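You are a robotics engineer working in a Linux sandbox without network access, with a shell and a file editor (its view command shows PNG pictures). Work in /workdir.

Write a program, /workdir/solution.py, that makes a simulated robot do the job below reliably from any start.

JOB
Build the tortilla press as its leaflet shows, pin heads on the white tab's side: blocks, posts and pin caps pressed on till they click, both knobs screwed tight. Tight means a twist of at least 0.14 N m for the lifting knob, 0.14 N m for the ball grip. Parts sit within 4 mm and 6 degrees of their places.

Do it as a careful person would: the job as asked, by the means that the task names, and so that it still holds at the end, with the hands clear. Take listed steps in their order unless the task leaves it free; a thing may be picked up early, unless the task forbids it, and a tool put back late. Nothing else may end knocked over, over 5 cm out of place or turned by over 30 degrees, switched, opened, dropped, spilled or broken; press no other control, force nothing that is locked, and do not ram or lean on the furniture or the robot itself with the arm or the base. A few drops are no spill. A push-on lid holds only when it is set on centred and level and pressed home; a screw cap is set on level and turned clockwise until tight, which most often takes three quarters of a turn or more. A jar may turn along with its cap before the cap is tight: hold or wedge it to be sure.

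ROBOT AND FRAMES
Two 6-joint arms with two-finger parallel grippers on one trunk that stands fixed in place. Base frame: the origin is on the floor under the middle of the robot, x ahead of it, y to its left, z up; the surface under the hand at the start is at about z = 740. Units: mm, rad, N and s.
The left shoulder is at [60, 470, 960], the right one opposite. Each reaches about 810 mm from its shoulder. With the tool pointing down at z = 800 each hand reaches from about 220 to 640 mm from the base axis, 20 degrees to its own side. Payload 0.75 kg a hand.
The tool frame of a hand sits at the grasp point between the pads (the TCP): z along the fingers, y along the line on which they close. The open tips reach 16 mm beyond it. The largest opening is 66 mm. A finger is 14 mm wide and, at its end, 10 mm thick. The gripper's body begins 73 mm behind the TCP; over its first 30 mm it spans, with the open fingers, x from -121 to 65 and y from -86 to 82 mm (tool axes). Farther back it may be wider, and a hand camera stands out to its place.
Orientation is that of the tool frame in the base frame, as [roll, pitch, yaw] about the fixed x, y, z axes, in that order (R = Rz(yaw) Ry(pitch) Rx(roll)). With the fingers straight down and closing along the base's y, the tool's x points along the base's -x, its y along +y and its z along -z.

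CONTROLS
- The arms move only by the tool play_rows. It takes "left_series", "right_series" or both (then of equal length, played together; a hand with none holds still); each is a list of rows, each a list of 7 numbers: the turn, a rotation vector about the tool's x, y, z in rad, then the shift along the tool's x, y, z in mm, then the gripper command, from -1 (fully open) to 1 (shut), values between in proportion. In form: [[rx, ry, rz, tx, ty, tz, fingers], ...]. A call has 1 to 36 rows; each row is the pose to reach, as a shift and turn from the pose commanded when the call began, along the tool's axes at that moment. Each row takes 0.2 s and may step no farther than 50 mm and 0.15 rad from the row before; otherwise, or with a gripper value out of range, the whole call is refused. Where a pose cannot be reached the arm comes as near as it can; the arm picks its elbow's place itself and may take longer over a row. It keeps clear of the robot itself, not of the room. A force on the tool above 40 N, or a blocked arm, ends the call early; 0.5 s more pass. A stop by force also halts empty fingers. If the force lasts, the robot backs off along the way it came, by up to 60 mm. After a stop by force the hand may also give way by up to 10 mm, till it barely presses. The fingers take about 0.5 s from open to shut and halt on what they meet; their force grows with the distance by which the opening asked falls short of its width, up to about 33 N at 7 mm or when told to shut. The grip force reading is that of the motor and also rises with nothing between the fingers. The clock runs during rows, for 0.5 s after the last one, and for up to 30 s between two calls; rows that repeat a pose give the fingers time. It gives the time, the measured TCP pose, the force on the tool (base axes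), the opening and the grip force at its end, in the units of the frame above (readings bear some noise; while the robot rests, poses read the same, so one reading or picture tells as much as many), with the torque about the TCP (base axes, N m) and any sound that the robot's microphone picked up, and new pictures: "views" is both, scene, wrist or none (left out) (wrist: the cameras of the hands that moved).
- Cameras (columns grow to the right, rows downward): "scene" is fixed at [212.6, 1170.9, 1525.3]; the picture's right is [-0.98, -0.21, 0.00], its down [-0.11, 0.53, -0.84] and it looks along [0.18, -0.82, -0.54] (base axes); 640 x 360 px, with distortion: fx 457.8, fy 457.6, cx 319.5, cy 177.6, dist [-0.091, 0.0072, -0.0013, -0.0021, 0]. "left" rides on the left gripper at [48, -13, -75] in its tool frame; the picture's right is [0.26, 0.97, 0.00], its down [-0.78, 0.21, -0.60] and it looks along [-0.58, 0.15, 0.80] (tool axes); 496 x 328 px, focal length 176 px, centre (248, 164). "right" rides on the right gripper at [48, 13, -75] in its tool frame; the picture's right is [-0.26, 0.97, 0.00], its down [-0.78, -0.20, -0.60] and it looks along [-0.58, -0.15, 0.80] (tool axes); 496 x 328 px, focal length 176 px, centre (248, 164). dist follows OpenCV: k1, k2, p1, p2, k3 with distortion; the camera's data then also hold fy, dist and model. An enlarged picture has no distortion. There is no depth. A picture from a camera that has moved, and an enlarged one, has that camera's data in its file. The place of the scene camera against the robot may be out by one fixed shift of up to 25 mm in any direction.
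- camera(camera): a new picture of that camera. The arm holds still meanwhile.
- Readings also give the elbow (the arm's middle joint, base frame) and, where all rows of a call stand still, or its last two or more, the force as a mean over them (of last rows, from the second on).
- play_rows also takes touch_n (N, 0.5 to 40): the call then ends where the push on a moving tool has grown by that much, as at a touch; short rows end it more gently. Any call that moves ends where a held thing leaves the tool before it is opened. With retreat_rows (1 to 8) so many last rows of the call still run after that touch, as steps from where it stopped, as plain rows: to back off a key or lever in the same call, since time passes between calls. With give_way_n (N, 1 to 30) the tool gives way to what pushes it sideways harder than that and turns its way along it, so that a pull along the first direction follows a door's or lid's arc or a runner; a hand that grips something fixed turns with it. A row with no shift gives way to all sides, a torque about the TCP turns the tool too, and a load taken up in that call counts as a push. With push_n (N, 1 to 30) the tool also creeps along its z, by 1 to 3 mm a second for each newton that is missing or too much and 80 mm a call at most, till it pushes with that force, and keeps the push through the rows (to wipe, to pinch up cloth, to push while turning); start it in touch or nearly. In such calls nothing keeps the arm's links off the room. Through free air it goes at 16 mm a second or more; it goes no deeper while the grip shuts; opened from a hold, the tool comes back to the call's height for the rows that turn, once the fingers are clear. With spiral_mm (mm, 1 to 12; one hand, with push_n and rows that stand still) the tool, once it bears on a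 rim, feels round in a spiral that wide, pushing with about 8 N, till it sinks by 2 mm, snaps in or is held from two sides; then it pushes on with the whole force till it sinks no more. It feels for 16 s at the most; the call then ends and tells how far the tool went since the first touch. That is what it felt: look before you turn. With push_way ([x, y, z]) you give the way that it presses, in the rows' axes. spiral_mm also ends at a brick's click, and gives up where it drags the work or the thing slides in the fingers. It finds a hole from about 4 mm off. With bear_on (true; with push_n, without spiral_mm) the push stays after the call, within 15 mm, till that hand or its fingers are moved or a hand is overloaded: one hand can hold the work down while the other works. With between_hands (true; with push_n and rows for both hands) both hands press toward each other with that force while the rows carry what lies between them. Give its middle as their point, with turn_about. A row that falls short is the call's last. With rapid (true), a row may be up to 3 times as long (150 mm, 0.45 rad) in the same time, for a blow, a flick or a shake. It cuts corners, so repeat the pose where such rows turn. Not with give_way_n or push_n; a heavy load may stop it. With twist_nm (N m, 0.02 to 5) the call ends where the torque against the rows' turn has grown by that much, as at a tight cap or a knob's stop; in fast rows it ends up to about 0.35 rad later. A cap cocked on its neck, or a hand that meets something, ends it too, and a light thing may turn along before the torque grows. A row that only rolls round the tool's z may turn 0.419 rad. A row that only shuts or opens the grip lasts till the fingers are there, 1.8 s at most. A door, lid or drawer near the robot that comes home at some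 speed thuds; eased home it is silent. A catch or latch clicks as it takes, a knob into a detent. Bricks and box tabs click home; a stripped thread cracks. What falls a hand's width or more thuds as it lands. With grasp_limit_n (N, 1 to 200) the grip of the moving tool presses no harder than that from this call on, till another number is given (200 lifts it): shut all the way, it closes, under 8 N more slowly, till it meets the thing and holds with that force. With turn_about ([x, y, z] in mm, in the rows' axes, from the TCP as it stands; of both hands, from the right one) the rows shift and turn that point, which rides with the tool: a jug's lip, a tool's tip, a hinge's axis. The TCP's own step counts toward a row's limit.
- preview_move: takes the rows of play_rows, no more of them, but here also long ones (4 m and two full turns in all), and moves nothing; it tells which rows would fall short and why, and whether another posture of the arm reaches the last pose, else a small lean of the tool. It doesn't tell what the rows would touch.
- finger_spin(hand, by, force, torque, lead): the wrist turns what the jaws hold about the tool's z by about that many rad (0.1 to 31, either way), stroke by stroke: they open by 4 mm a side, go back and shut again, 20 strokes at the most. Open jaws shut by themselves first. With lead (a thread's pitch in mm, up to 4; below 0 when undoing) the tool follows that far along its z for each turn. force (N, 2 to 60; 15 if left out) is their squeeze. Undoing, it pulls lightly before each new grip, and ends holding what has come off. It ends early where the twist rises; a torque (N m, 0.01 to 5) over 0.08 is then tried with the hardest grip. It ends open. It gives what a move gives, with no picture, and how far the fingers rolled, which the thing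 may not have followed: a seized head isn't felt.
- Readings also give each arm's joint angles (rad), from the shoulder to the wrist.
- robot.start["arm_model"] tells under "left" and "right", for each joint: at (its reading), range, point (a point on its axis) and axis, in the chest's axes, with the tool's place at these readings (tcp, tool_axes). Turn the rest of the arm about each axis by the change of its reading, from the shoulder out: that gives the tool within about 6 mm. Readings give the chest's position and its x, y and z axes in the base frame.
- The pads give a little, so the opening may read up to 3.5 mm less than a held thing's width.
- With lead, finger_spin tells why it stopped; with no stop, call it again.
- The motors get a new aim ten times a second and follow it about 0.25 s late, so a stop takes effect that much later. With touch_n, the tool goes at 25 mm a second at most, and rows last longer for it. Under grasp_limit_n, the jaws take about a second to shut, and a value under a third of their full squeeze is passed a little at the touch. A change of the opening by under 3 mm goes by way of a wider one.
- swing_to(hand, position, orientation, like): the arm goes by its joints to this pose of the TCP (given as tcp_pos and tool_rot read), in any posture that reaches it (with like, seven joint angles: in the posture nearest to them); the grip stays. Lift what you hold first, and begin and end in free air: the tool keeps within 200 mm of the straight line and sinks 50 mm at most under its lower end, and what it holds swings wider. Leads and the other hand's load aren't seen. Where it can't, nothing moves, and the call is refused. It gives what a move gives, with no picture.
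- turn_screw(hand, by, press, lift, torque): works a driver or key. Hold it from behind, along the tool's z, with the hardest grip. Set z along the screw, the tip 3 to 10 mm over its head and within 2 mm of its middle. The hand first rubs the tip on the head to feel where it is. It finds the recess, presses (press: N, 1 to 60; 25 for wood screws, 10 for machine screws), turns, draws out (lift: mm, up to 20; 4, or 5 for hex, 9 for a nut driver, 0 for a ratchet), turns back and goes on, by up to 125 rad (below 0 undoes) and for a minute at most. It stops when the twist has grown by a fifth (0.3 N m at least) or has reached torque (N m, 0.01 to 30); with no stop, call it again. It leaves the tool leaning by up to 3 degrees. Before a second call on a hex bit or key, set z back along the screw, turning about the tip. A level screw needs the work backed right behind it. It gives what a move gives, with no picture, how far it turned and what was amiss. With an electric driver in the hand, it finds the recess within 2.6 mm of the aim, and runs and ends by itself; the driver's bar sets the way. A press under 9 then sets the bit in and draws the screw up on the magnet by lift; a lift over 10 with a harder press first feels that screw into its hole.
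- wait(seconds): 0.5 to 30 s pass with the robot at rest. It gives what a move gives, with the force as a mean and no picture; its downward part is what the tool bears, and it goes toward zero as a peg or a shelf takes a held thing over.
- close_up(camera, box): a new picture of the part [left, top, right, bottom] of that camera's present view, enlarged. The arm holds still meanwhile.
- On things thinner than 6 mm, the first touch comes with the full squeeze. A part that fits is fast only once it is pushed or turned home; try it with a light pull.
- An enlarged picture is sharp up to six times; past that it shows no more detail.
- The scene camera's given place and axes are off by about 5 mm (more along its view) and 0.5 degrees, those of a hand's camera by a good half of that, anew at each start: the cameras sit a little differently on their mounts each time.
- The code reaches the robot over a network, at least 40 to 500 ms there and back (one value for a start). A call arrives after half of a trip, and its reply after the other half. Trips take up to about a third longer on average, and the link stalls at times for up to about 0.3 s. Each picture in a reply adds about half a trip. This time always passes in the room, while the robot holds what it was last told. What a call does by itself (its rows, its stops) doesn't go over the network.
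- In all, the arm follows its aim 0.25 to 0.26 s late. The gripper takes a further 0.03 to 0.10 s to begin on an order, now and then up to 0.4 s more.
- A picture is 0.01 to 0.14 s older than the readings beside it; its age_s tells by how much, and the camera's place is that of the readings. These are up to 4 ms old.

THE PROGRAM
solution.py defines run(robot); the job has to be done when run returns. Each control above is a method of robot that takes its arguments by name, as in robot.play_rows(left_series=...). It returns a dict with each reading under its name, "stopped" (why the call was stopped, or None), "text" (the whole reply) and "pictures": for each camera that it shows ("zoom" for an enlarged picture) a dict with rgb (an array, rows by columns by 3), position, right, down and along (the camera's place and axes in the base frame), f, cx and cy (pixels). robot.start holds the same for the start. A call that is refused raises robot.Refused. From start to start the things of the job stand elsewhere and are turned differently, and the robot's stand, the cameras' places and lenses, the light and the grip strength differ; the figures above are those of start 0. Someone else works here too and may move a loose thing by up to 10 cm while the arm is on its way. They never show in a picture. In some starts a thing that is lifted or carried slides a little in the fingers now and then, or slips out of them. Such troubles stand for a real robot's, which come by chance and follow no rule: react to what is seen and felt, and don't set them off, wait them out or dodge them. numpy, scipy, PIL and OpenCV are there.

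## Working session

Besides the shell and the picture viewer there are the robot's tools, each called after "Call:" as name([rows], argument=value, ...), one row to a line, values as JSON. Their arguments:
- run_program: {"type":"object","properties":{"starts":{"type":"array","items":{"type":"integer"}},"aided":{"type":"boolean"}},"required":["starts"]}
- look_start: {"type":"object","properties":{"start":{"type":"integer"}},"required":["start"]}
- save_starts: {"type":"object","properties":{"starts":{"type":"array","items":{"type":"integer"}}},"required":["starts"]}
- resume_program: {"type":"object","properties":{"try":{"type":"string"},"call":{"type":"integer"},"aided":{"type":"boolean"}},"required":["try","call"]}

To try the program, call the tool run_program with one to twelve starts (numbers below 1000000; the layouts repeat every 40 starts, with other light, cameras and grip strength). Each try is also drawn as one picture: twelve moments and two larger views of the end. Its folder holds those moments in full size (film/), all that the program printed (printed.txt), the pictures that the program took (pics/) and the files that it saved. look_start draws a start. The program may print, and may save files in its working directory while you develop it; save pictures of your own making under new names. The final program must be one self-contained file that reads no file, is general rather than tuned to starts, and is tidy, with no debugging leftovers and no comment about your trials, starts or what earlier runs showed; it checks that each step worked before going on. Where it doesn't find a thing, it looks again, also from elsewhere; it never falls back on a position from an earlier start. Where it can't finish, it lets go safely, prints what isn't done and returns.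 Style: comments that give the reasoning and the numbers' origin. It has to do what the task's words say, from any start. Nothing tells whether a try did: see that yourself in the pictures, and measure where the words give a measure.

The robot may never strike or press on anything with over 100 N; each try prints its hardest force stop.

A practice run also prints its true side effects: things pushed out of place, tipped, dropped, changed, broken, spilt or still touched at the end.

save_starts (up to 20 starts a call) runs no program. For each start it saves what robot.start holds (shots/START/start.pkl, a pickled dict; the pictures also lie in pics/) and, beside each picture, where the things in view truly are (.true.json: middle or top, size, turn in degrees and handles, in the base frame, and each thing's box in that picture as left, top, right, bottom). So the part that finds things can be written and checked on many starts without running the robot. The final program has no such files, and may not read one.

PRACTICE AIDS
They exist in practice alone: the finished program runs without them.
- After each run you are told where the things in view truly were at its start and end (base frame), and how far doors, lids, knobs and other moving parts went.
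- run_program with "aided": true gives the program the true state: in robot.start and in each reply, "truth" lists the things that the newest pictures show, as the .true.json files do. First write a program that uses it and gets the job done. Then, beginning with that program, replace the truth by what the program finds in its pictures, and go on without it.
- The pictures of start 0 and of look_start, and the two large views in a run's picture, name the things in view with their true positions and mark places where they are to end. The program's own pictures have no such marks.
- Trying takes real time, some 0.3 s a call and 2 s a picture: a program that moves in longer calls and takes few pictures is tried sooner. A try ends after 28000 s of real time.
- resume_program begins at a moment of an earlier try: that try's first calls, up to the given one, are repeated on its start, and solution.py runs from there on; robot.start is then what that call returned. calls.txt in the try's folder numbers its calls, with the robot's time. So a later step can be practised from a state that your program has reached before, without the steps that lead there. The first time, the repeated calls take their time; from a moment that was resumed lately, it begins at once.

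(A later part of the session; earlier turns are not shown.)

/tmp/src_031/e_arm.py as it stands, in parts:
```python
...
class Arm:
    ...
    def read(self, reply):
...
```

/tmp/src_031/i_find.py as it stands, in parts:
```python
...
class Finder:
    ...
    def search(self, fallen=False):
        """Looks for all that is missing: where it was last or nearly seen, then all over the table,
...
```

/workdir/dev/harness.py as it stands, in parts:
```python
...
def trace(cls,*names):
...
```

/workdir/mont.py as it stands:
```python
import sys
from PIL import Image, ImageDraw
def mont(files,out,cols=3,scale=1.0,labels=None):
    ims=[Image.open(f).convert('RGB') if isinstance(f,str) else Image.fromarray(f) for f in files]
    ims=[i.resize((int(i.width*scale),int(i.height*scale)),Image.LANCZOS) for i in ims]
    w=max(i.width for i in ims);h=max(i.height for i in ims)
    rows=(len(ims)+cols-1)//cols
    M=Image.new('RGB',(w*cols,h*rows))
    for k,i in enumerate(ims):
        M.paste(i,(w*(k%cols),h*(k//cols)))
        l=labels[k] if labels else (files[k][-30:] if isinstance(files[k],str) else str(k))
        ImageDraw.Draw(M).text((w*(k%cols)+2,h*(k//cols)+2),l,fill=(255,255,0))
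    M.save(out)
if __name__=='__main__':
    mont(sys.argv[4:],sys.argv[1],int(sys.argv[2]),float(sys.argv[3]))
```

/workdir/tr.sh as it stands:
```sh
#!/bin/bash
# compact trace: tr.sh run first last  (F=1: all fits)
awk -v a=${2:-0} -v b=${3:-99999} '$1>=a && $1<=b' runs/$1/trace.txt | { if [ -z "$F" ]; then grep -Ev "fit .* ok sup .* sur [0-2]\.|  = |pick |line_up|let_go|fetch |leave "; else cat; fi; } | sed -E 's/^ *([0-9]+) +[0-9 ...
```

```bash
cd /workdir; for s in 6 10 11 13; do echo == $s; grep '####' runs/031_start$s/trace.txt | grep -i trouble | cut -c1-170 | head -8; done
```

```text
== 6
 596  885.7 #### TROUBLE Trouble('the lever has slid in the fingers') check_load:140 < look_at:215 < enter:265 < lever:226
 619  925.3 #### TROUBLE Trouble('the lever slipped out of the fingers') play:356 < play:218 < glide:273 < rise:52 < pick:107 < fetch:156 < bring:167 < lever:223
 938 1493.1 #### TROUBLE Trouble('the arm was stopped: stopped in row 10 (left hand): the held thing left the tool; the commanded pose is now the measured one') play:358 
== 10
 485  705.1 #### TROUBLE Trouble('the lever has slid in the fingers') check_load:140 < look_at:215 < enter:265 < lever:226
 844 1331.4 #### TROUBLE Trouble('the arm was stopped: stopped in row 11 (left hand): the held thing left the tool; the commanded pose is now the measured one') play:358 
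== 11
 465  765.6 #### TROUBLE Trouble('the arm was stopped: stopped in row 4 (left hand): the held thing left the tool; the commanded pose is now the measured one') play:358 <
 778 1404.2 #### TROUBLE Trouble('the arm was stopped: stopped in row 15 (left hand): the held thing left the tool; the commanded pose is now the measured one') play:358 
 823 1486.8 #### TROUBLE Trouble('the arm was stopped: stopped in row 15 (left hand): the held thing left the tool; the commanded pose is now the measured one') play:358 
== 13
 347  456.6 #### TROUBLE Trouble('the long pin has slid in the fingers') check_load:140 < look_at:215 < enter:265 < thread:263 < pin:249
 514  763.6 #### TROUBLE Trouble('the arm was stopped: stopped in row 9 (left hand): the held thing left the tool; the commanded pose is now the measured one') play:358 <
 617  915.1 #### TROUBLE Trouble('the lever has slid in the fingers') check_load:140 < pick:108 < fetch:156 < bring:167 < lever:223
 792 1201.7 #### TROUBLE Trouble('the fingers missed the cap') grasp:93 < pick:105 < fetch:156 < cap:374
 825 1259.6 #### TROUBLE Trouble('the fingers missed the cap') grasp:93 < pick:105 < fetch:156 < cap:374
 855 1309.9 #### TROUBLE Trouble('the fingers missed the cap') grasp:93 < pick:105 < fetch:156 < cap:374
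 898 1400.6 #### TROUBLE Trouble('the fingers missed the cap') grasp:93 < pick:105 < fetch:156 < cap:374
1129 1743.6 #### TROUBLE Trouble('the ball is not where it was') spot:59 < come_down:73 < straddle:85 < screw:367 < knob:334
```

```bash
cd /workdir; W=170 ./tr.sh 031_start6 895 945 | tail -50
```

```text
931 roll q6 1.115 cmd 1.128 twist -0.02 gap 39.3 z 857.0 F [1.4 -2.5 0.9]
932 truth lever [408,109,818] -53.0 0 [802,834]
932 truth ball [349,187,842] 18.0 0 [822,862]
932 roll q6 -2.006 cmd -2.014 twist 0.02 gap 29.4 z 856.6 F [-1.4 1.7 0.4]
933 truth lever [407,109,818] -53.0 0 [802,834]
933 truth ball [348,187,842] 19.0 0 [822,861]
933 roll q6 1.119 cmd 1.128 twist -0.04 gap 39.3 z 856.7 F [-0.5 -0.7 0.2]
934 truth lever [406,109,818] -53.0 2 [802,835]
934 truth cap [495,50,812] 130.0 90 [803,821]
934 truth ball [347,186,842] 16.0 2 [822,862]
934 roll q6 -2.008 cmd -2.014 twist 0.05 gap 29.6 z 856.3 F [-1.9 2.8 -0.4]
935 truth lever [406,109,818] -53.0 0 [802,834]
935 truth ball [347,187,842] 16.0 0 [822,861]
935 roll q6 1.117 cmd 1.127 twist -0.0 gap 39.4 z 856.2 F [1.3 -0.3 1]
936 truth lever [407,108,818] -53.0 2 [802,835]
936 truth cap [496,49,812] 129.0 90 [803,821]
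936 truth ball [348,186,842] 15.0 2 [822,862]
936 roll q6 -2.0 cmd -2.012 twist 0.08 gap 29.5 z 856.1 F [2.1 -0.4 -0.5]
937 truth ball [347,186,842] 16.0 0 [822,861]
937 roll q6 1.132 cmd 1.129 twist 0.01 gap 39.4 z 856.0 F [-2.1 1.9 0.1]
938 truth lever [414,92,819] -51.0 2 [801,837]
938 truth short pin [478,13,815] 130.0 89 [803,827]
938 truth post [489,31,800] -51.0 19 [762,837]
938 truth post [460,7,800] 129.0 19 [762,837]
938 truth cap [506,36,816] 130.0 89 [805,826]
938 truth ball [351,168,841] 16.0 2 [821,861]
938 > play_rows {'grasp_limit_n': 8,'twist_nm': 0.1} heard: pop,pop | stopped in row 10 (left hand): the held thing left the tool; the commanded pose is now the measured 
938 !! Trouble('the arm was stopped: stopped in row 10 (left hand): the held thing left the tool; the commanded pose is now the measured one') 
938 #### TROUBLE Trouble('the arm was stopped: stopped in row 10 (left hand): the held thing left the tool; the commanded pose is now the measured one') play:358 < play:2
938 recover 
938 withdraw left
939 truth lever [408,92,819] -48.0 1 [800,837]
939 truth short pin [475,15,816] 132.0 89 [804,828]
939 truth post [488,33,800] -49.0 14 [763,837]
939 truth post [459,8,800] 132.0 16 [763,837]
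939 truth cap [503,40,816] 132.0 89 [806,827]
939 truth ball [342,165,840] 18.0 1 [820,860]
939 fingers left 15.7 gap 15.7
940 truth lever [407,91,819] -47.0 1 [800,838]
940 truth short pin [475,16,816] 133.0 90 [804,828]
940 truth cap [502,40,816] 132.0 90 [806,827]
940 truth ball [341,164,840] 19.0 1 [820,860]
940 glide left [346 188.8 915.3] left [1.2 0.8 -2.6] F [0.4 -0.4 -5.7] 
940 withdraw right
940 search fallen=True
940 review 
940 overlook [413.11 100.1 814.8] 240 (left right)
940 travel left [407.1 112.1 976]
944 fit lever FAIL sup 0.27 sur 2.1 det 0.00 n 302 d [0.5 -1.6 2] [-0 -0 -2.1]
945 fit lever FAIL sup 0.28 sur 2.2 det 0.00 n 304 d [0.9 -1.3 2.4] [-0.1 0 -1.9]
```

```bash
cd /workdir; for p in "10 838 844" "11 461 465" "11 774 778" "11 819 823" "13 510 514"; do set -- $p; echo == $1; W=130 ./tr.sh 031_start$1 $2 $3 | grep -Ev 'truth (cap|short)|!!|####|recover|withdraw'; done
```

```text
== 10
838 truth lever [459,127,818] -39.0 1 [802,834]
838 truth ball [383,188,843] 42.0 1 [823,863]
838 roll q6 -1.753 cmd -1.764 twist 0.05 gap 29.4 z 857.9 F [-1.9 2.2 0.1]
839 truth lever [459,127,818] -38.0 0 [802,834]
839 truth ball [383,187,843] 42.0 0 [823,862]
839 roll q6 1.366 cmd 1.378 twist -0.02 gap 39.3 z 857.8 F [-3.3 3.3 1]
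840 truth post [553,79,796] -38.0 0 [763,828]
840 truth ball [382,187,842] -138.0 0 [822,862]
840 roll q6 -1.759 cmd -1.764 twist 0.07 gap 29.2 z 857.3 F [-2.1 2.7 0.2]
841 roll q6 1.375 cmd 1.378 twist 0.02 gap 39.1 z 857.1 F [-0.6 1.1 0.6]
842 truth lever [459,128,818] -40.0 2 [802,835]
842 truth post [528,47,796] 142.0 2 [763,829]
842 truth post [552,78,796] -38.0 1 [763,829]
842 truth ball [384,189,842] 51.0 2 [822,862]
842 roll q6 -1.753 cmd -1.763 twist 0.07 gap 29.3 z 856.8 F [0.7 0.1 1.8]
843 truth lever [460,129,818] -39.0 0 [802,834]
843 truth post [552,78,796] -39.0 0 [763,828]
843 truth ball [385,190,842] 52.0 0 [822,861]
843 roll q6 1.361 cmd 1.378 twist 0.03 gap 38.9 z 856.8 F [-1.7 2.2 0.4]
844 truth lever [467,111,819] -35.0 3 [800,838]
844 truth post [536,41,800] 145.0 17 [762,837]
844 truth post [558,72,799] -36.0 15 [763,836]
844 truth ball [387,166,841] 52.0 3 [820,861]
844 > play_rows {'grasp_limit_n': 8,'twist_nm': 0.1} stopped in row 11 (left hand): the held thing left the tool; the commanded po
== 11
461 lay_down Fitting
462 glide left [349 81.6 817.6] left [0.5 -0.4 -0.6] F [-3.1 4 3.7] miss [-0.3 -0.3 -0.7] turn [-0.4 -0.2 0.3]
464 truth plate [357,112,783] -95.0 0 [764,802]
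464 truth lever [355,108,818] -94.0 0 [802,834]
464 truth knob [300,60,792] -179.0 0 [782,802]
464 fingers left 27.0 gap 29.9
465 truth knob [299,61,792] -180.0 0 [782,802]
465 > play_rows {} stopped in row 4 (left hand): the held thing left the tool; the commanded pose is now the measured one
== 11
774 truth lever [388,101,818] -57.0 0 [802,834]
774 truth ball [336,182,842] 144.0 0 [823,862]
774 roll q6 -2.271 cmd -2.276 twist -0.01 gap 29.2 z 857.0 F [0.2 -0.1 0.4]
775 truth ball [335,182,842] 144.0 0 [822,861]
775 roll q6 0.866 cmd 0.865 twist 0.08 gap 39.1 z 857.1 F [1.2 -1.8 1.3]
776 truth lever [393,100,818] -59.0 0 [802,834]
776 truth ball [343,183,841] -21.0 0 [822,861]
776 roll q6 -2.261 cmd -2.276 twist 0.08 gap 29.2 z 856.3 F [-0.5 -0.2 1.9]
777 truth lever [392,102,818] -59.0 0 [802,834]
777 truth long pin [344,167,772] 123.0 90 [762,783]
777 truth ball [342,185,842] -20.0 0 [822,861]
777 roll q6 0.851 cmd 0.866 twist -0.05 gap 39.4 z 856.2 F [-3.7 1.9 0.6]
778 truth lever [381,97,818] -53.0 2 [801,836]
778 truth post [460,25,797] -55.0 4 [763,831]
778 truth ball [321,174,841] -17.0 2 [821,861]
778 > play_rows {'grasp_limit_n': 8,'twist_nm': 0.1} heard: pop,pop | stopped in row 15 (left hand): the held thing left the tool;
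== 11
820 close_in left [317.1 174.8 882.6] None 0.5/0.1/0.3 [0.5 0 -0.1] F [-0.6 0.7 1.1]
821 glide left [317.1 174.8 855.6] left [-0.2 0 -0.8] F [0 -0.7 4.4] 
822 roll q6 0.727 cmd 0.727 twist 0.04 gap 39.3 z 853.1 F [2.2 -1.6 1.9]
823 truth plate [385,104,783] -58.0 0 [764,802]
823 truth lever [371,98,818] -50.0 4 [799,838]
823 truth post [457,28,799] -55.0 13 [762,835]
823 truth post [425,6,798] 125.0 10 [762,834]
823 truth knob [371,29,792] -142.0 0 [782,802]
823 truth ball [307,172,839] -14.0 4 [818,860]
823 > play_rows {'grasp_limit_n': 8,'twist_nm': 0.1} heard: pop,pop | stopped in row 15 (left hand): the held thing left the tool;
== 13
510 truth knob [329,133,792] -58.0 0 [782,802]
510 roll q6 -0.943 cmd -0.957 twist 0.07 gap 24.3 z 805.3 F [0.2 -1 1.7]
511 roll q6 0.608 cmd 0.614 twist 0.03 gap 33.4 z 805.3 F [-0.8 0.1 2]
512 truth plate [394,173,783] -110.0 0 [764,802]
512 truth long pin [419,244,772] 72.0 90 [762,783]
512 truth knob [326,138,792] -65.0 0 [782,802]
512 roll q6 -0.961 cmd -0.958 twist 0.01 gap 21.2 z 805.4 F [-1.1 -3.5 0]
513 truth plate [394,172,783] -110.0 0 [764,802]
513 roll q6 0.611 cmd 0.613 twist 0.02 gap 33.1 z 805.0 F [0.4 -0.5 0.9]
514 truth base [392,156,756] -108.0 0 [740,772]
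514 truth plate [392,174,783] -112.0 0 [764,802]
514 truth block [392,253,775] -110.0 0 [762,788]
514 truth knob [323,142,792] -68.0 0 [782,802]
514 > play_rows {'grasp_limit_n': 9.795918367346939,'twist_nm': 0.1} heard: pop | stopped in row 9 (left hand): the held thing lef
```

```bash
cd /workdir; cat > /tmp/scr.py <<'E'
import re,glob,sys
for f in sorted(glob.glob('runs/03[01]_start*/trace.txt')):
    L=open(f).read().split('\n'); cur=None
    for l in L:
        if re.search(r'\d +screw ',l): cur=[l.split()[3]]; 
        elif cur is not None:
            m=re.search(r'roll q6 (\S+) cmd (\S+) twist (\S+) gap (\S+)',l)
            if m: cur.append(tuple(map(float,m.groups())))
            elif 'stopped in row' in l: cur.append('STOP:'+('twist' if 'torque' in l else 'left'))
            elif '!!' in l or re.search(r'  = (left|right)',l):
                rolls=[c for c in cur[1:]]
                # total closed rotation
                tot=0;prev=None;out=[]
                for c in rolls:
                    if isinstance(c,str): out.append(c); continue
                    if prev and c[3]<(32 if 'ball' in cur[0] else 28):
                        d=abs(c[0]-prev[0]); tot+=d
                        out.append(f'{tot:.1f}:{c[2]:.2f}' if d>0.1 else f'{c[2]:.2f}'[1:] if c[2]>=0 else '-')
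                    prev=c
                print(f.split('/')[1][:3],f.split('start')[1].split('/')[0],cur[0][:4],' '.join(out[-(22 if len(sys.argv)<2 else 99):])[-230:]); cur=None
E
python3 /tmp/scr.py
```

```text
030 0 knob 15.5:-0.00 17.1:0.03 18.7:0.06 20.2:-0.00 21.8:0.07 23.3:0.06 24.9:0.01 26.5:-0.03 28.0:0.03 29.6:0.05 31.1:-0.00 32.7:0.06 34.2:0.05 35.8:0.02 37.4:0.18 .17 .20 .19 .26 .23 .26 .29
030 12 knob 24.9:0.04 26.4:0.06 28.0:0.05 29.6:0.05 31.1:0.03 32.7:0.02 34.2:0.05 35.8:0.04 37.3:0.11 STOP:twist 37.4:-0.02 .08 .09 .09 .10 STOP:twist 37.7:-0.02 .02 .09 .07 .09 39.4:0.05
030 12 knob STOP:twist 0.6:-0.15 .26 .26 .29
030 18 knob 28.0:-0.00 29.0:0.00 30.1:0.01 31.1:0.06 32.1:-0.01 33.2:-0.02 34.2:0.01 35.3:0.00 36.3:0.11 37.3:0.16 .20 .09 .18 .18 .17 .20 .20 .24 .23 .27 .23 .34
030 2 knob 14.0:0.07 15.6:0.05 17.1:0.05 18.7:0.06 20.2:0.07 21.8:0.02 23.4:0.03 24.9:0.02 26.5:0.04 28.0:0.04 29.6:0.05 31.1:0.08 32.7:-0.02 34.3:0.00 35.8:0.06 37.4:0.14 .17 .22 .24 .23 .29 .24
030 3 knob 14.0:0.00 15.6:0.05 17.1:0.03 18.7:0.04 20.2:-0.02 21.8:0.08 23.3:0.01 24.9:0.07 26.4:0.04 28.0:0.01 29.5:0.07 31.1:0.02 32.6:0.03 34.2:0.02 35.8:0.03 37.3:0.05 STOP:twist 37.6:-0.09 .20 .25 .25 .34
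030 5 knob 17.1:0.06 18.7:0.09 20.2:0.03 21.8:0.05 23.3:0.06 24.9:0.06 26.4:0.01 28.0:0.02 29.5:-0.00 31.1:0.03 32.7:0.05 34.2:0.03 35.8:0.06 37.3:0.17 .18 .17 .18 .22 .20 .23 .27 .28
030 8 knob 18.7:0.03 20.3:0.04 21.8:-0.03 23.4:0.01 25.0:-0.02 26.5:0.01 28.1:0.08 29.6:0.00 31.2:-0.03 32.7:-0.03 34.3:0.01 35.8:0.02 37.4:0.09 STOP:twist 38.1:-0.08 .27 .21 .24 .27 .25 .26 .27
030 8 ball 3.1:-0.02 6.3:-0.01 9.4:0.05 12.5:0.03 15.6:-0.01 18.7:0.02 21.9:0.04 25.0:0.07 STOP:twist 27.4:-0.09 .20 .21 .15 .21 .26 .25 .25 .25 .32
031 10 knob 15.6:-0.04 17.2:0.02 18.7:0.02 20.3:0.07 21.8:0.06 23.4:0.07 24.9:0.05 26.5:0.06 28.0:0.05 29.6:0.05 31.1:0.07 32.7:0.02 34.2:0.04 35.8:0.08 37.3:0.17 .18 .18 .15 .16 .24 .21 .31
031 10 ball 3.1:-0.02 6.3:-0.00 9.4:-0.01 12.5:-0.02 15.6:-0.00 18.8:0.05 21.9:0.07 25.0:0.07 STOP:left STOP:left STOP:left
031 11 knob 20.2:0.01 21.8:0.07 23.4:0.02 24.9:0.03 26.5:0.06 28.0:-0.04 29.6:0.01 31.1:0.01 32.7:0.10 34.3:0.06 35.8:0.04 37.4:0.16 .19 .21 .22 .24 .27 .21 .25 .26 .23 .31
031 11 ball 3.1:-0.04 6.3:-0.00 9.4:-0.02 12.5:0.02 15.6:0.01 18.8:-0.05 21.9:-0.01 25.0:0.08 STOP:left STOP:left STOP:left
031 11 ball STOP:left STOP:left STOP:left
031 11 ball STOP:twist 0.4:-0.05 .17 .20 .23 .23 .26 .27
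031 13 knob 11.1:-0.01 12.6:0.04 14.2:0.09 15.7:0.09 17.3:0.07 18.8:0.07 20.4:-0.05 21.9:0.04 23.5:0.07 25.0:0.08 26.6:-0.03 28.2:-0.03 29.7:0.07 31.3:0.06 32.8:0.07 34.4:0.06 35.9:-0.01 37.5:0.07 39.1:0.01 STOP:left STOP:left STOP:left
031 13 knob STOP:twist 1.2:-0.03 .15 .29 .24
031 13 ball 
031 13 ball 
031 13 ball 
031 13 ball 3.1:0.06 6.3:0.01 9.4:-0.00 12.5:0.10 15.7:0.10 18.8:0.11 21.9:0.03 25.0:0.13 .16 .19 .24 .22 .26 .26
031 4 knob 19.6:0.02 20.6:0.04 21.7:0.09 22.7:0.01 23.7:0.07 24.8:0.08 25.8:0.05 26.8:0.02 27.9:0.07 28.9:0.10 29.9:0.05 31.0:0.05 32.0:0.04 33.0:0.03 34.1:-0.00 35.1:0.05 36.1:0.05 37.2:0.04 STOP:twist 37.8:-0.16 .27 .31
031 6 knob 27.9:0.02 28.9:0.05 29.9:-0.00 31.0:0.01 32.0:-0.01 33.0:0.03 34.1:-0.03 35.1:0.03 36.1:-0.05 37.2:0.10 38.2:0.10 STOP:twist 38.3:-0.07 .06 .18 .13 .18 .24 .21 .24 .25 .27
031 6 ball 3.1:0.05 6.2:0.01 9.4:0.03 12.5:-0.02 15.6:-0.02 18.7:-0.01 21.9:-0.02 25.0:0.02 28.1:0.05 31.2:0.08 STOP:left STOP:left STOP:left
031 9 knob 14.0:0.04 15.6:0.06 17.1:0.06 18.7:0.02 20.2:0.02 21.8:-0.04 23.3:-0.00 24.9:0.02 26.5:-0.02 28.0:0.06 29.6:0.08 31.1:0.03 32.7:0.04 34.2:0.01 35.8:0.00 37.3:0.12 STOP:twist 37.6:-0.06 .22 .26 .22 .34
031 9 knob STOP:twist 0.7:-0.14 .28 .27
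```

```bash
cd /workdir; F=1 W=120 ./tr.sh 031_start6 940 975 | grep -v truth | head -40; grep -c . runs/031_start6/trace.txt; cat runs/031_start6/printed.txt | tail -12 | cut -c1-150
```

```text
940 glide left [346 188.8 915.3] left [1.2 0.8 -2.6] F [0.4 -0.4 -5.7] 
940 withdraw right
940 search fallen=True
940 review 
940 overlook [413.11 100.1 814.8] 240 (left right)
940 travel left [407.1 112.1 976]
941 = left
942 fit base ok sup 0.72 sur 1.2 det 0.61 n 322 d [-0.4 0.3 -0.4] [0.3 0 -0.1]
943 fit plate ok sup 0.58 sur 2.7 det 0.42 n 262 d [-0.5 -2.9 4.3] [0.1 -0 -0.8]
944 fit lever FAIL sup 0.27 sur 2.1 det 0.00 n 302 d [0.5 -1.6 2] [-0 -0 -2.1]
945 fit lever FAIL sup 0.28 sur 2.2 det 0.00 n 304 d [0.9 -1.3 2.4] [-0.1 0 -1.9]
946 fit lever ok sup 0.80 sur 2.4 det 0.00 n 225 d [0.5 -4.2 1.3] [-0 -0 1.3]
946 = left
946 reviewed plate hole [1.5 -1.3] tail [1.5 -1.4] TRUE hole [1.5 -0.1] tail [1.5 -0.1] lever hole [0.7 -1.7] tail [1.2 
946 press_again 
946 review 
946 overlook [412.24 99.87 814.81] 240 (left right)
946 travel left [406.3 111.8 976]
947 = left
948 fit base ok sup 0.77 sur 1.0 det 0.66 n 300 d [0.2 0.2 -1.4] [0.1 0 -0]
949 fit plate ok sup 0.61 sur 2.6 det 0.60 n 288 d [-0.2 -0.3 3.3] [-0.3 -0 -0.1]
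950 fit lever ok sup 0.83 sur 0.8 det 0.00 n 220 d [0.7 -0.1 1] [-0 -0 0]
950 = left
950 reviewed plate hole [1.6 -1] tail [1.6 -1.4] TRUE hole [1.5 -0.1] tail [1.5 -0.1] lever hole [1.5 -1.6] tail [2.1 -1
951 fit post ok sup 0.62 sur 2.3 det 0.00 n 142 d [-0.4 0.7 -0.1] [-0.6 0.2 3.5]
951 reach Hold base8 [-0 -0 -1]
951 travel left [452.3 17 886.1]
953 fit base FAIL sup 0.40 sur 2.4 det 0.34 n 298 d [-0.1 2.1 0.5] [0.3 0.3 -0.6]
954 fit base FAIL sup 0.40 sur 2.0 det 0.33 n 264 d [0 1.6 1.4] [0.2 0.5 -0.4]
955 fit base FAIL sup 0.42 sur 2.2 det 0.34 n 205 d [0.3 2.1 0.1] [0.4 0.4 -0.3]
955 !! Trouble('the base is not where it was') 
955 !! Trouble('the base is not where it was') 
955 recover 
955 withdraw left
955 withdraw right
955 look_again base8
955 overlook [412.2 99.98 784.82] 272.08 (left right) 0
955 travel left [399 112 977.3]
956 = left
957 fit base ok sup 0.79 sur 0.4 det 0.67 n 265 d [-0.2 0.8 -0.7] [0.1 -0 -0]
1688
lay the lever between the posts: the lever has slid in the fingers
lay the lever between the posts: the lever slipped out of the fingers
screw the ball grip tight: the arm was stopped: stopped in row 10 (left hand): the held thing left the tool; the commanded pose is now the measured on
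screw the ball grip tight: the base is not where it was
screw the ball grip tight: the base is not where it was
screw the ball grip tight: the base is not where it was
screw the ball grip tight: the base is not where it was
screw the ball grip tight: the base is not where it was
screw the ball grip tight: the base is not where it was
screw the ball grip tight: the base is not where it was
Not done: screw the ball grip tight; set plate and lever straight
calls 1046 clock 1626.3 real 1245 cpu 111
```

```bash
cd /workdir; F=1 W=150 ./tr.sh 031_start13 776 826 | grep -v '  = ' | head -60
```

```text
776 both [('left',array([4.7,-5.3,-4.3]),array([271.3,177.1,767])),('right',array([10 ,10.9,-4.3]),array([452.5,-30.1,763.2]))]
777 glide left [271.3 177.1 857] left [-0.1 1.9 -0.7] F [-0.3 -0.1 -5.2] 
778 glide right [452.6 -30.2 853.8] left [-0.7 1.4 1.8] F [2 1.1 -5.1] 
778 review 
778 overlook [405.58 113.98 814.78] 240 (left right)
778 travel right [330 -440 1010]
779 travel left [400.3 126.8 974.3]
780 = left
781 fit base ok sup 0.84 sur 1.2 det 0.82 n 300 d [1 -2.4 -0.1] [-0.1 0.2 -1.7]
782 fit plate ok sup 0.83 sur 1.5 det 0.56 n 265 d [1.4 0.8 -0.6] [-0.2 -0 -1]
783 fit lever ok sup 0.85 sur 2.4 det 0.81 n 247 d [0.2 -4 0.3] [0.1 -0 1.9]
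783 = left
783 reviewed plate hole [1.3 -0.7] tail [1.2 -3.4] TRUE hole [0.2 -0.3] tail [0.2 -2.9] lever hole [-1 0.5] tail [-0.8 -7.5] TRUE hole [-1.4 0.2] tail
783 plan cap21 6.2 right width 16.0 2.4/25 > 0.6/20 [339.1 -69.4 748] False cpu 0.7
783 grasp cap21 Hold
783 travel left [330 440 1010]
784 travel right [518.7 -80.7 832]
786 fit rest ok sup 0.82 sur 3.0 det 0.70 n 271 d [2.5 -1.5 1.2] [0.4 0.1 0.1]
787 fit cap ok sup 0.94 sur 1.1 det 0.00 n 36 d [0.5 0.2 -0.7] [0.8 0.6 0]
788 close_in right [516.7 -81.8 791.9] None 1.4/-0.2/0.3 [-0.9 1.1 0.2] F [1.3 0.7 3.8]
789 fit cap ok sup 0.95 sur 1.0 det 0.00 n 65 d [0.3 -0.5 0.1] [1 0.6 0]
790 close_in right [516.4 -81.9 792] None 1.0/-0.4/0.3 [0.5 -0.8 0.4] F [1.3 0.2 2.2]
791 glide right [516.4 -81.9 777] left [1.7 0.3 1.1] F [-1.4 -1.4 4.9] 
792 truth cap [534,-76,757] 93.0 88 [747,767]
792 truth cap [534,-110,757] 90.0 87 [748,766]
792 truth rest [533,-59,748] -89.0 0 [740,757]
792 fingers right 0 gap 0.2
792 !! Trouble('the fingers missed the cap') 
792 #### TROUBLE Trouble('the fingers missed the cap') grasp:93 < pick:105 < fetch:156 < cap:374
792 recover 
792 withdraw left
792 withdraw right
793 truth cap [534,-76,757] 93.0 87 [747,768]
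793 > play_rows {} stopped in row 1 (right hand): the held thing left the tool; the commanded pose is now the measured one
793 !! Trouble('the arm was stopped: stopped in row 1 (right hand): the held thing left the tool; the commanded pose is now the measured one') 
793 !! Trouble('the arm was stopped: stopped in row 1 (right hand): the held thing left the tool; the commanded pose is now the measured one') 
793 recover 
793 withdraw left
793 withdraw right
794 truth cap [535,-110,757] 90.0 87 [748,766]
794 glide right [515.1 -81.1 838.6] left [0.4 1.5 3.2] F [1.4 1.6 -4.6] 
794 look_again cap21
794 overlook [524.45 -76.53 757.18] 140.35 (left right) 0
794 travel right [522.3 -88.6 818.5]
795 = right
796 fit rest ok sup 0.73 sur 5.2 det 0.69 n 400 d [-2.6 7.6 0.5] [0.2 0.7 1.3]
797 fit cap ok sup 0.87 sur 0.9 det 0.74 n 120 d [-0.4 0.5 1.7] [-0.9 -0.9 0]
797 search fallen=True
797 review 
797 overlook [404.88 111.29 814.77] 240 (left right)
797 travel right [330 -440 1010]
798 travel left [399.6 124.1 974.3]
799 = left
800 fit base ok sup 0.87 sur 0.9 det 0.84 n 305 d [-0.3 -0.6 -0.4] [-0.1 0.2 0]
801 fit plate ok sup 0.84 sur 0.5 det 0.67 n 329 d [0.1 0.1 -0.6] [-0 -0 -0]
802 fit lever ok sup 0.87 sur 1.1 det 0.71 n 374 d [-0.5 0.3 -1.1] [-0.1 -0 -0]
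802 = left
802 reviewed plate hole [1.3 -0.7] tail [1.3 -3.4] TRUE hole [0.2 -0.3] tail [0.2 -2.9] lever hole [-1.6 0.5] tail [-1.4 -7.4] TRUE hole [-1.4 0.2] ta
802 #### step cap
802 straighten plate 3.50
```

```bash
cd /workdir; ls runs/031_start13/ov | awk -F_ '$1>=785 && $1<=830' | tr '\n' ' '; python3 mont.py /tmp/m.jpg 3 0.8 runs/031_start13/ov/0786_rest.jpg runs/031_start13/ov/0787_cap.jpg runs/031_start13/ov/0789_cap.jpg runs/031_start13/ov/0796_rest.jpg runs/031_start13/ov/0797_cap.jpg; grep -E 'plan cap|fingers (left|right) 0 |glide right \[5' runs/031_start13/trace.txt | awk '$1>780 && $1<1000' | cut -c1-170
```

```text
0786_rest.jpg 0787_cap.jpg 0789_cap.jpg 0796_rest.jpg 0797_cap.jpg 0800_base.jpg 0801_plate.jpg 0802_lever.jpg 0804_base.jpg 0806_base.jpg 0813_base.jpg 0814_lever.jpg 0817_rest.jpg 0818_cap.jpg 0821_cap.jpg 0828_rest.jpg 0829_cap.jpg  783 1183.1 plan cap21 6.2 right width 16.0  2.4/25 > 0.6/20 [339.1 -69.4 748. ]z[-0.81  0.59  0.  ] False cpu 0.7
 791 1200.5  glide right [516.4 -81.9 777. ]z[ 0.36  0.24 -0.9 ] left [1.7 0.3 1.1] F [-1.4 -1.4  4.9] 
 792 1201.7  fingers right 0 gap 0.2
 794 1204.9   glide right [515.1 -81.1 838.6]z[ 0.36  0.24 -0.9 ] left [0.4 1.5 3.2] F [ 1.4  1.6 -4.6] 
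 809 1230.4   fingers left 0 gap 19.5
 814 1236.1   plan cap21 6.7 right width 16.0  2.9/21 > 0.6/20 [339.1 -69.4 748. ]z[-0.81  0.59  0.  ] False cpu 0.6
 814 1236.1 plan cap21 6.7 right width 16.0  2.9/21 > 0.6/20 [339.1 -69.4 748. ]z[-0.81  0.59  0.  ] False cpu 0.6
 824 1258.4  glide right [525.4 -74.7 777.5]z[ 0.35  0.01 -0.94] left [ 0.1 -0.5  0. ] F [-0.8 -2.3  2.8] 
 825 1259.6  fingers right 0 gap 0.0
 826 1262.0   glide right [523.7 -71.3 839.3]z[ 0.35  0.01 -0.94] left [ 1.  -1.2  1.6] F [ 1.1  2.2 -5.2] 
 841 1283.1   fingers left 0 gap 29.8
 846 1288.6   plan cap21 6.0 right width 16.0  2.3/21 > 0.6/20 [358.  -72.5 748. ]z[0. 1. 0.] False cpu 0.6
 846 1288.6 plan cap21 6.0 right width 16.0  2.3/21 > 0.6/20 [358.  -72.5 748. ]z[0. 1. 0.] False cpu 0.6
 854 1308.7  glide right [533.1 -72.3 778.2]z[ 0.37  0.02 -0.93] left [-0.2 -0.3 -0.2] F [1.3 0.9 3.2] 
 855 1309.9  fingers right 0 gap 0.0
 856 1312.3   glide right [532.8 -70.4 838.3]z[ 0.38  0.02 -0.93] left [ 0.5 -1.1  1.2] F [ 3.4  3.2 -5.7] 
 865 1325.9   plan cap21 4.1 right width 16  0.8/26 > 0.2/24 [339.1 -69.4 748. ]z[-0.81  0.59  0.  ] False cpu 0.6
 865 1325.9 plan cap21 4.1 right width 16  0.8/26 > 0.2/24 [339.1 -69.4 748. ]z[-0.81  0.59  0.  ] False cpu 0.7
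 873 1346.3  glide right [552.  -70.4 772.6]z[ 0.46  0.02 -0.89] left [-0.3 -0.5 -1.1] F [0.8 0.6 2.4] 
 874 1347.6  fingers right 0 gap 15.3
 875 1349.4 glide right [553.  -70.3 802.8]z[ 0.46  0.02 -0.89] left [2.3 0.4 4.3] F [ 7.1  6.2 -4.6] 
 883 1365.9 plan cap21 1.5 left width 16  0.1/12 > 0.7/19 [485.4  58.9 812.3]z[0.77 0.64 0.  ] True cpu 0.3
 898 1400.6  fingers left 0 gap 0.0
 913 1423.2   plan cap21 3.0 left width 16  0.0/0 > 0.0/0 [433.  252.5 748. ]z[0. 1. 0.] False cpu 0.6
 913 1423.2 plan cap21 3.0 left width 16  0.0/0 > 0.0/0 [433.  252.5 748. ]z[0. 1. 0.] False cpu 0.6
 921 1439.9  fingers left 0 gap 14.8
 930 1453.7 plan cap21 1.4 left width 16  0.0/12 > 0.7/19 [485.2  58.7 812.4]z[0.77 0.64 0.  ] True cpu 0.2
 937 1468.1  fingers left 0 gap 14.7
 987 1541.1   plan cap22 2.8 right width 16  0.6/24 > 0.2/24 [358.  -72.5 748. ]z[0. 1. 0.] False cpu 0.7
 987 1541.1 plan cap22 2.8 right width 16  0.6/24 > 0.2/24 [358.  -72.5 748. ]z[0. 1. 0.] False cpu 0.6
 997 1561.8  fingers right 0 gap 15.2
```

View /tmp/m.jpg

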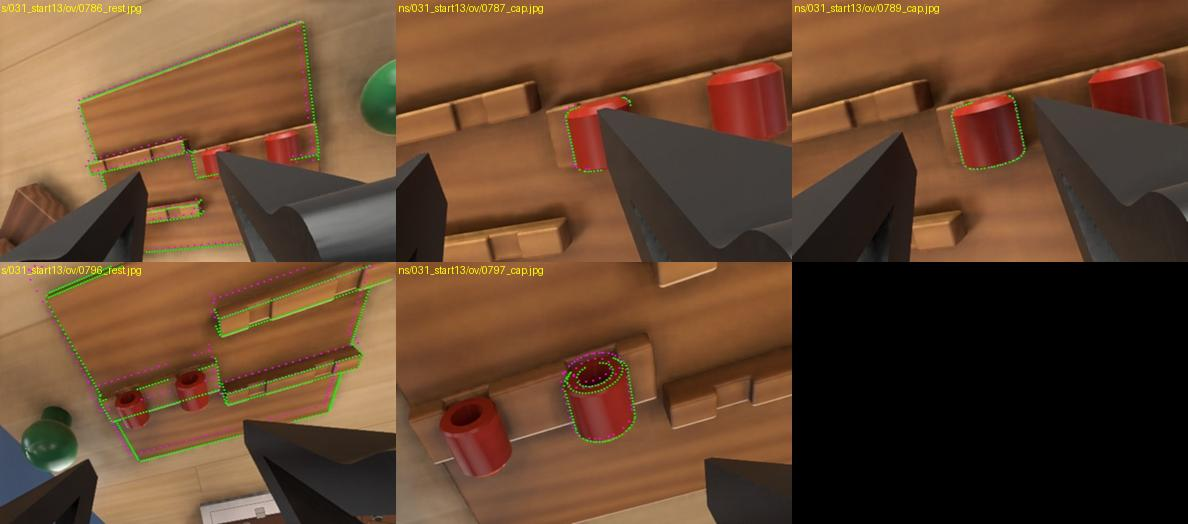

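```bash
cd /workdir; F=1 W=135 ./tr.sh 031_start13 879 899 | grep -v '  = ' | head -32; echo ....; F=1 W=135 ./tr.sh 031_start13 1119 1136 | grep -v '  = ' | head -40
```

```text
879 close_in right [333.2 -65 770.9] None 1.3/-0.9/0.5 [0.7 -1.1 0.9] F [1.5 1.9 2.3]
880 glide right [333.2 -65 761.9] left [0.9 -1.3 -2.7] F [0.4 -0.6 6.7] 
880 let_go right room=12
881 truth cap [332,-64,748] -127.0 90 [738,758]
881 fingers right 26.6 gap 26.6
882 glide right [332.4 -63.8 819.4] left [2.1 0.8 1.1] F [8 7.9 -3.3] 
883 fit cap ok sup 0.96 sur 0.6 det 0.00 n 75 d [0.1 0.9 -0.4] [0.2 0.9 -0.1]
883 plan cap21 1.5 left width 16 0.1/12 > 0.7/19 [485.4 58.9 812.3] cpu 0.3
883 grasp cap21 Hold
883 travel right [330 -440 1010]
884 travel left [328 -60.3 816.9]
886 fit cap ok sup 0.94 sur 0.8 det 0.00 n 76 d [0.1 1.2 0] [0 -0.1 -0]
887 close_in left [328.1 -60.3 780.5] None 1.6/2.1/0.4 [-0.7 1.5 -2.1] F [-0.3 -0.8 2.2]
888 fit cap ok sup 0.92 sur 0.8 det 0.85 n 136 d [-0.2 0.6 -0] [-0.4 -0.2 0]
892 truth cap [276,-40,748] -134.0 90 [738,758]
896 close_in left [328 -60.4 780.2] None 1.9/-3.5/0.7 1.5/1.7/0.6 1.7/2.4/0.4 1.3/1.3/0.5 1.3/-1.4/0.5 2.0/-2.0/0.5 1.7/3.0/0.6 1.6/0.8
897 glide left [328 -60.4 761.2] left [1.1 1.4 -1.4] F [0.9 -2.3 3.3] 
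898 fingers left 0 gap 0.0
898 !! Trouble('the fingers missed the cap') 
898 #### TROUBLE Trouble('the fingers missed the cap') grasp:93 < pick:105 < fetch:156 < cap:374
898 recover 
898 withdraw left
899 glide left [325.9 -61.3 820.4] left [0.1 1.2 0.6] F [1.3 -2.3 -5.8] 
899 withdraw right
899 look_again cap21
899 overlook [332.51 -63.75 747.14] 140.35 (left right) 0
899 travel left [330 440 1010]
....
1119 fit base ok sup 0.87 sur 0.4 det 0.81 n 255 d [0 -0 0.1] [-0.1 0 0]
1120 fit lever ok sup 0.69 sur 1.0 det 0.00 n 150 d [-0.8 0.2 0] [0.1 -0.1 -0.2]
1121 fit ball ok sup 0.88 sur 0.3 det 0.72 n 118 d [0.2 -0 0.2] [-0 -0.1 0]
1122 glide left [334 195.1 860.2] left [0.4 -0.1 -0.3] F [1.4 -0.6 2.9] miss [1.5 0.3 4.8] turn [0.1 -0.3 0.2]
1122 let_go left lever12 9
1123 truth ball [334,201,843] -119.0 31 [817,869]
1123 fingers left 37.6 gap 37.5
1124 truth ball [423,347,753] -26.0 74 [729,778]
1124 glide left [334.1 195.1 910.1] left [-0.8 -0.4 -0.9] F [-0.2 0.2 -4.2] 
1124 screw ball17
1124 stroke ball17
1124 = (Hold 1.57)
1124 travel left [334 196.1 915.3]
1126 fit base ok sup 0.88 sur 0.6 det 0.84 n 302 d [-0.2 -0.2 -0.2] [-0.1 0.1 -0]
1127 fit lever ok sup 0.84 sur 2.4 det 0.00 n 127 d [2.5 0.1 0.3] [0 -0 -0.2]
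1128 fit ball FAIL sup 0.12 sur 0.3 det 0.05 n 129 d [-0.2 0 0.2] [-0 -0.1 0]
1129 fit ball FAIL sup 0.28 sur 2.8 det 0.00 n 126 d [-6.7 -4.9 2.2] [0 -0 -0.2]
1129 !! Trouble('the ball is not where it was') 
1129 #### TROUBLE Trouble('the ball is not where it was') spot:59 < come_down:73 < straddle:85 < screw:367 < knob:334
1129 recover 
1129 withdraw left
1129 withdraw right
1129 look_again ball17
1129 overlook [335.93 194.55 848.02] 151.73 (left right) 0
1129 travel left [350.6 207.4 921.6]
1130 = left
1131 fit base ok sup 0.91 sur 0.6 det 0.84 n 217 d [0.3 -0.2 -0.5] [0 0.1 0]
1132 fit lever ok sup 0.88 sur 1.6 det 0.00 n 143 d [-0.2 0 -1.8] [0.1 -0 0.1]
1133 fit ball FAIL sup 0.21 sur 2.9 det 0.00 n 107 d [4.2 10.9 -2.8] [-0.1 0 1.1]
1133 overlook [335.05 194.63 847.99] 151.73 (left right) 110
1133 travel left [317.9 204.1 921.6]
1134 = left
1135 fit base ok sup 0.92 sur 0.7 det 0.87 n 381 d [-0.5 0.5 0.1] [-0.1 0 -0.1]
1136 fit lever ok sup 0.93 sur 0.6 det 0.00 n 166 d [-0.2 -0.2 0.6] [-0 0 -0.2]
```

```bash
cd /workdir; F=1 W=150 ./tr.sh 031_start13 1100 1119 | grep -v '  = ' | tail -32; grep -h -B1 -A0 'let_go .* \(lever\|plate\)[0-9]* 9' runs/03[01]*/trace.txt | grep glide | sed -E 's/.*(F .*)/\1/'
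```

```text
1100 fit base ok sup 0.85 sur 0.5 det 0.83 n 265 d [-0.2 -0 0.4] [-0.1 -0 -0]
1101 truth cap [492,62,813] 128.0 90 [802,824]
1101 fit lever ok sup 0.76 sur 0.6 det 0.00 n 151 d [-0.1 -0.2 -0.4] [0 0 0]
1102 fit ball ok sup 0.84 sur 0.8 det 0.58 n 116 d [-0.3 0 0.2] [0.3 0.9 0.1]
1103 truth lever [398,120,818] -50.0 0 [802,834]
1103 truth cap [492,64,811] 130.0 90 [800,822]
1103 glide left [334.8 193.4 873] left [-1.5 -0.5 -0.9] F [0 0.2 -4.2] miss [-1.1 -1.4 17.4] turn [-0.3 0.3 0.3]
1104 fit base ok sup 0.83 sur 0.6 det 0.82 n 267 d [-0.5 -0 0.5] [-0 0 -0]
1105 fit lever ok sup 0.77 sur 1.2 det 0.00 n 153 d [-0.8 -0.2 0.7] [0.1 -0 0]
1106 fit ball ok sup 0.85 sur 0.4 det 0.44 n 111 d [-0.1 0 0.1] [0.2 0.5 0.1]
1107 close_in left [334.6 193.5 870.9] None 0.9/-0.4/0.1 [0.7 0.6 0.4] F [-1.3 1.5 1.7]
1108 truth lever [398,120,818] -50.0 1 [800,836]
1108 truth cap [492,63,813] 130.0 90 [802,824]
1108 glide left [334.6 193.5 861.9] left [-0.9 1.5 -5.4] F [0 -2.2 12.1] miss [-1.9 0.7 10.9] turn [0.1 0.5 -0]
1109 glide left [334.6 193.5 860.9] left [-1 1.5 -6.2] F [-1.2 0.3 13.1] miss [-2 0.7 10.7] turn [0.1 0.5 -0]
1110 fit base ok sup 0.85 sur 0.5 det 0.82 n 251 d [-0.2 -0.1 0.1] [-0.1 -0 -0]
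1111 fit lever ok sup 0.74 sur 1.1 det 0.00 n 150 d [-0.6 0.2 0.5] [0.1 -0.1 -0]
1112 fit ball ok sup 0.85 sur 0.9 det 0.38 n 114 d [0.7 -0.1 0.6] [-0.1 -0.5 0.1]
1113 truth lever [398,120,818] -50.0 0 [802,834]
1113 truth short pin [463,40,811] 130.0 90 [799,823]
1113 glide left [334.6 193.7 872.6] left [-0.3 -0.1 0.2] F [4.6 -5.9 -2.6] miss [-0.1 -0.3 16.3] turn [-0.2 -0.2 0.1]
1114 fit base ok sup 0.85 sur 0.5 det 0.81 n 255 d [-0 -0 0.1] [-0 0 -0]
1115 fit lever ok sup 0.76 sur 1.4 det 0.00 n 152 d [0.2 -0 0] [0.1 -0 -0.2]
1116 fit ball ok sup 0.86 sur 0.9 det 0.66 n 118 d [0.7 -0.1 0.4] [-0.2 -1 0.1]
1117 close_in left [334.4 194 870.4] None 0.5/0.5/0.2 [0.4 0.2 -0.5] F [-0.3 -0.8 3.2]
1118 truth cap [492,62,811] 129.0 90 [800,822]
1118 glide left [334.4 194 861.4] left [0.8 -0.4 -1.1] F [-0.4 -0.7 4.4] miss [1.5 0.2 6.6] turn [0.1 -0.2 0]
1119 fit base ok sup 0.87 sur 0.4 det 0.81 n 255 d [0 -0 0.1] [-0.1 0 0]
F [-0.1 -0.5  5.4] miss [ 1.  -0.3  5.3] turn [-0.4 -0.2 -0.1]
F [ -7.6 -12.7   3.8] miss [ 0.3 -0.4  5.9] turn [-0.3 -0.1  0.3]
F [-2.9  0.   5.5] miss [-0.1 -2.3  5.6] turn [-0.2 -0.1 -0.6]
F [ 1.7 -2.4 12.3] miss [0.3 0.4 6.9] turn [-0.2 -0.3 -0.2]
F [ 3.4 -4.   9.9] miss [0.4 0.6 5.7] turn [-0.3  0.3 -0.3]
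F [ 3.7 -4.   8.5] miss [0.1 1.1 5.7] turn [-0.1  0.1  0.1]
F [ 2.3 -1.7  8.2] miss [-0.6 -0.3  6.3] turn [-0.2 -0.2  0.1]
F [3.4 3.2 6. ] miss [-0.   0.   3.9] turn [ 0.1 -0.   0.1]
F [ 5.1 -5.4  6.9] miss [-0.   0.4  5. ] turn [0.1 0.1 0. ]
F [ 3.5 -2.1  4.4] miss [ 1.1 -0.9  4.9] turn [-0.  -0.1  0.1]
F [ -5.  -11.5   3.1] miss [-0.8  0.9  5.9] turn [-0.1  0.2 -0.1]
F [-1.7  0.7  2.2] miss [-0.5 -0.4  4.1] turn [ 0.  -0.3  0.3]
F [ 0.5 -1.5  2.9] miss [-0.   0.1  5. ] turn [0.1 0.1 0.1]
F [ 1.4 -0.6  2.9] miss [1.5 0.3 4.8] turn [ 0.1 -0.3  0.2]
F [-0.2  0.8  1.8] miss [-1.6  0.7  4.4] turn [ 0.1  0.2 -0.1]
F [ 1.6 -1.5  3.2] miss [0.3 0.  5.3] turn [ 0.1 -0.1 -0.1]
F [ 0.5 -0.4  3.6] miss [ 1.3 -0.7  5.4] turn [-0.2  0.1  0.5]
F [ 5.6 -4.9  7.8] miss [0.3 1.1 5.3] turn [-0.2  0.1 -0.3]
F [ 0.8 -2.7  5.7] miss [0.4 0.8 5.5] turn [-0.1  0.2 -0.4]
F [ 1.6 -1.4  3.4] miss [-1.6 -0.2  4.1] turn [ 0.1 -0.2  0.5]
F [ 4.3 -5.   7.3] miss [-0.5  2.6  5.3] turn [0.1 0.3 0.4]
```

```bash
cd /workdir; for r in 030_start8 031_start6 031_start10 031_start11 031_start13; do echo $r $(awk '/let_go .* lever[0-9]* 9/{f=1;n=0} f&&/truth ball/{if(n++<7)print $5 $6 $7, $9";"}' runs/$r/trace.txt | tail -7); grep -B1 'let_go .* lever[0-9]* 9' runs/$r/trace.txt | grep glide | sed -E 's/.*(F .*)/   \1/'; done; for r in 030_start8 031_start6; do echo $r $(awk '/let_go .* plate[0-9]* 9/{f=1;n=0} f&&/truth knob/{if(n++<26)print $7}' runs/$r/trace.txt); done
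```

```text
030_start8 [354.0,-113.0,845.0] 0; [360.0,-114.0,845.0] 1; [360.0,-114.0,845.0] 0; [356.0,-113.0,845.0] 1; [357.0,-113.0,844.0] 0; [360.0,-113.0,844.0] 1; [361.0,-113.0,844.0] 0;
   F [3.4 3.2 6. ] miss [-0.   0.   3.9] turn [ 0.1 -0.   0.1]
031_start6 [344.0,184.0,846.0] 0; [342.0,186.0,844.0] 1; [343.0,185.0,845.0] 0; [344.0,186.0,845.0] 0; [344.0,185.0,845.0] 0; [343.0,185.0,844.0] 0; [343.0,184.0,844.0] 0;
   F [ 1.6 -1.4  3.4] miss [-1.6 -0.2  4.1] turn [ 0.1 -0.2  0.5]
031_start10 [379.0,188.0,845.0] 1; [380.0,186.0,845.0] 0; [381.0,189.0,845.0] 1; [381.0,187.0,845.0] 0; [381.0,187.0,844.0] 0; [383.0,188.0,844.0] 1; [383.0,187.0,844.0] 0;
   F [ 3.5 -2.1  4.4] miss [ 1.1 -0.9  4.9] turn [-0.  -0.1  0.1]
031_start11 [337.0,183.0,846.0] 0; [337.0,184.0,845.0] 0; [336.0,183.0,845.0] 1; [336.0,182.0,845.0] 0; [335.0,182.0,844.0] 1; [335.0,182.0,844.0] 0; [336.0,183.0,844.0] 0;
   F [-1.7  0.7  2.2] miss [-0.5 -0.4  4.1] turn [ 0.  -0.3  0.3]
031_start13 [337.0,193.0,846.0] 0; [337.0,196.0,845.0] 1; [336.0,195.0,845.0] 0; [336.0,195.0,845.0] 1; [336.0,195.0,845.0] 0; [336.0,194.0,845.0] 1; [336.0,194.0,844.0] 0;
   F [ 1.4 -0.6  2.9] miss [1.5 0.3 4.8] turn [ 0.1 -0.3  0.2]
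   F [-0.2  0.8  1.8] miss [-1.6  0.7  4.4] turn [ 0.1  0.2 -0.1]
   F [ 1.6 -1.5  3.2] miss [0.3 0.  5.3] turn [ 0.1 -0.1 -0.1]
   F [ 0.5 -0.4  3.6] miss [ 1.3 -0.7  5.4] turn [-0.2  0.1  0.5]
030_start8 798.0] 797.0] 797.0] 797.0] 797.0] 796.0] 796.0] 796.0] 795.0] 794.0] 794.0] 794.0] 793.0] 793.0] 793.0] 792.0] 792.0] 792.0] 792.0] 792.0] 792.0] 792.0] 792.0] 792.0] 792.0] 792.0]
031_start6 798.0] 798.0] 797.0] 797.0] 797.0] 796.0] 796.0] 796.0] 795.0] 795.0] 795.0] 794.0] 795.0] 794.0] 794.0] 793.0] 793.0] 792.0] 792.0] 792.0] 792.0] 792.0] 792.0] 792.0] 792.0] 792.0]
```

```bash
cd /workdir; grep -A7 -B3 'let_go .* lever[0-9]* 9' runs/031_start13/trace.txt | grep -E 'truth (ball|lever)|fingers|let_go|glide|>' | sed -E 's/ +/ /g; s/z\[[^]]*\]//' | cut -c1-130; cat runs/031_start13/printed.txt | cut -c1-100 | tail -12
```

```text
1122 1738.8 glide left [334. 195.1 860.2] left [ 0.4 -0.1 -0.3] F [ 1.4 -0.6 2.9] miss [1.5 0.3 4.8] turn [ 0.1 -0.3 0.2]
1122 1738.8 let_go left lever12 9
1123 1740.1 truth ball [334.0, 201.0, 843.0] -119.0 31 [817.0, 869.0]
1123 1740.1 fingers left 37.6 gap 37.5
1124 1742.3 truth ball [423.0, 347.0, 753.0] -26.0 74 [729.0, 778.0]
1124 1742.3 glide left [334.1 195.1 910.1] left [-0.8 -0.4 -0.9] F [-0.2 0.2 -4.2] 
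1230 1870.8 glide left [334.9 194.3 859.1] left [ 1.1 -0.7 0.1] F [-0.2 0.8 1.8] miss [-1.6 0.7 4.4] turn [ 0.1 0.2 -0.1]
1230 1870.8 let_go left lever12 9
1231 1872.0 truth ball [305.0, 252.0, 764.0] 35.0 164 [740.0, 789.0]
1231 1872.0 fingers left 37.5 gap 37.2
1232 1874.3 truth ball [304.0, 250.0, 760.0] 30.0 157 [733.0, 786.0]
1232 1874.3 glide left [333.4 194.5 909. ] left [ 0.5 1.2 -0.5] F [ 1.6 -0.8 -5.7] 
1308 1958.6 glide left [335.8 193.6 859.1] left [-0.2 -0.1 -0.8] F [ 1.6 -1.5 3.2] miss [0.3 0. 5.3] turn [ 0.1 -0.1 -0.1]
1308 1958.6 let_go left lever12 9
1309 1959.9 truth ball [299.0, 70.0, 760.0] -121.0 150 [732.0, 788.0]
1309 1959.9 > play_rows {} heard: thud
1309 1959.9 fingers left 37.7 gap 37.9
1310 1962.1 truth ball [274.0, 30.0, 753.0] 114.0 74 [729.0, 778.0]
1310 1962.1 glide left [335.5 193.4 909.7] left [-0.2 1.9 -1.2] F [ 0.8 -1. -5.5] 
1412 2097.3 glide left [334.3 194.4 858.6] left [ 0.3 1. -0.9] F [ 0.5 -0.4 3.6] miss [ 1.3 -0.7 5.4] turn [-0.2 0.1 0.5]
1412 2097.3 let_go left lever12 9
1413 2098.5 truth ball [337.0, 193.0, 846.0] -146.0 0 [826.0, 865.0]
1413 2098.5 fingers left 37.9 gap 37.7
1414 2100.8 glide left [333.5 193.4 908.9] left [ 0.2 1.4 -0.9] F [ 0.9 -0.5 -5. ] 
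press cap 1 on: the fingers missed the cap
press cap 1 on: the fingers missed the cap
press cap 1 on: the fingers missed the cap
screw the ball grip tight: the ball is not where it was
screw the ball grip tight: the ball is not where it was
screw the ball grip tight: the ball is not where it was
screw the ball grip tight: the ball is not where it was
screw the ball grip tight: the ball is not where it was
screw the ball grip tight: the lever is not where it was
screw the ball grip tight: the lever is not where it was
The tortilla press is built.
calls 1491 clock 2240.2 real 2045 cpu 165
```

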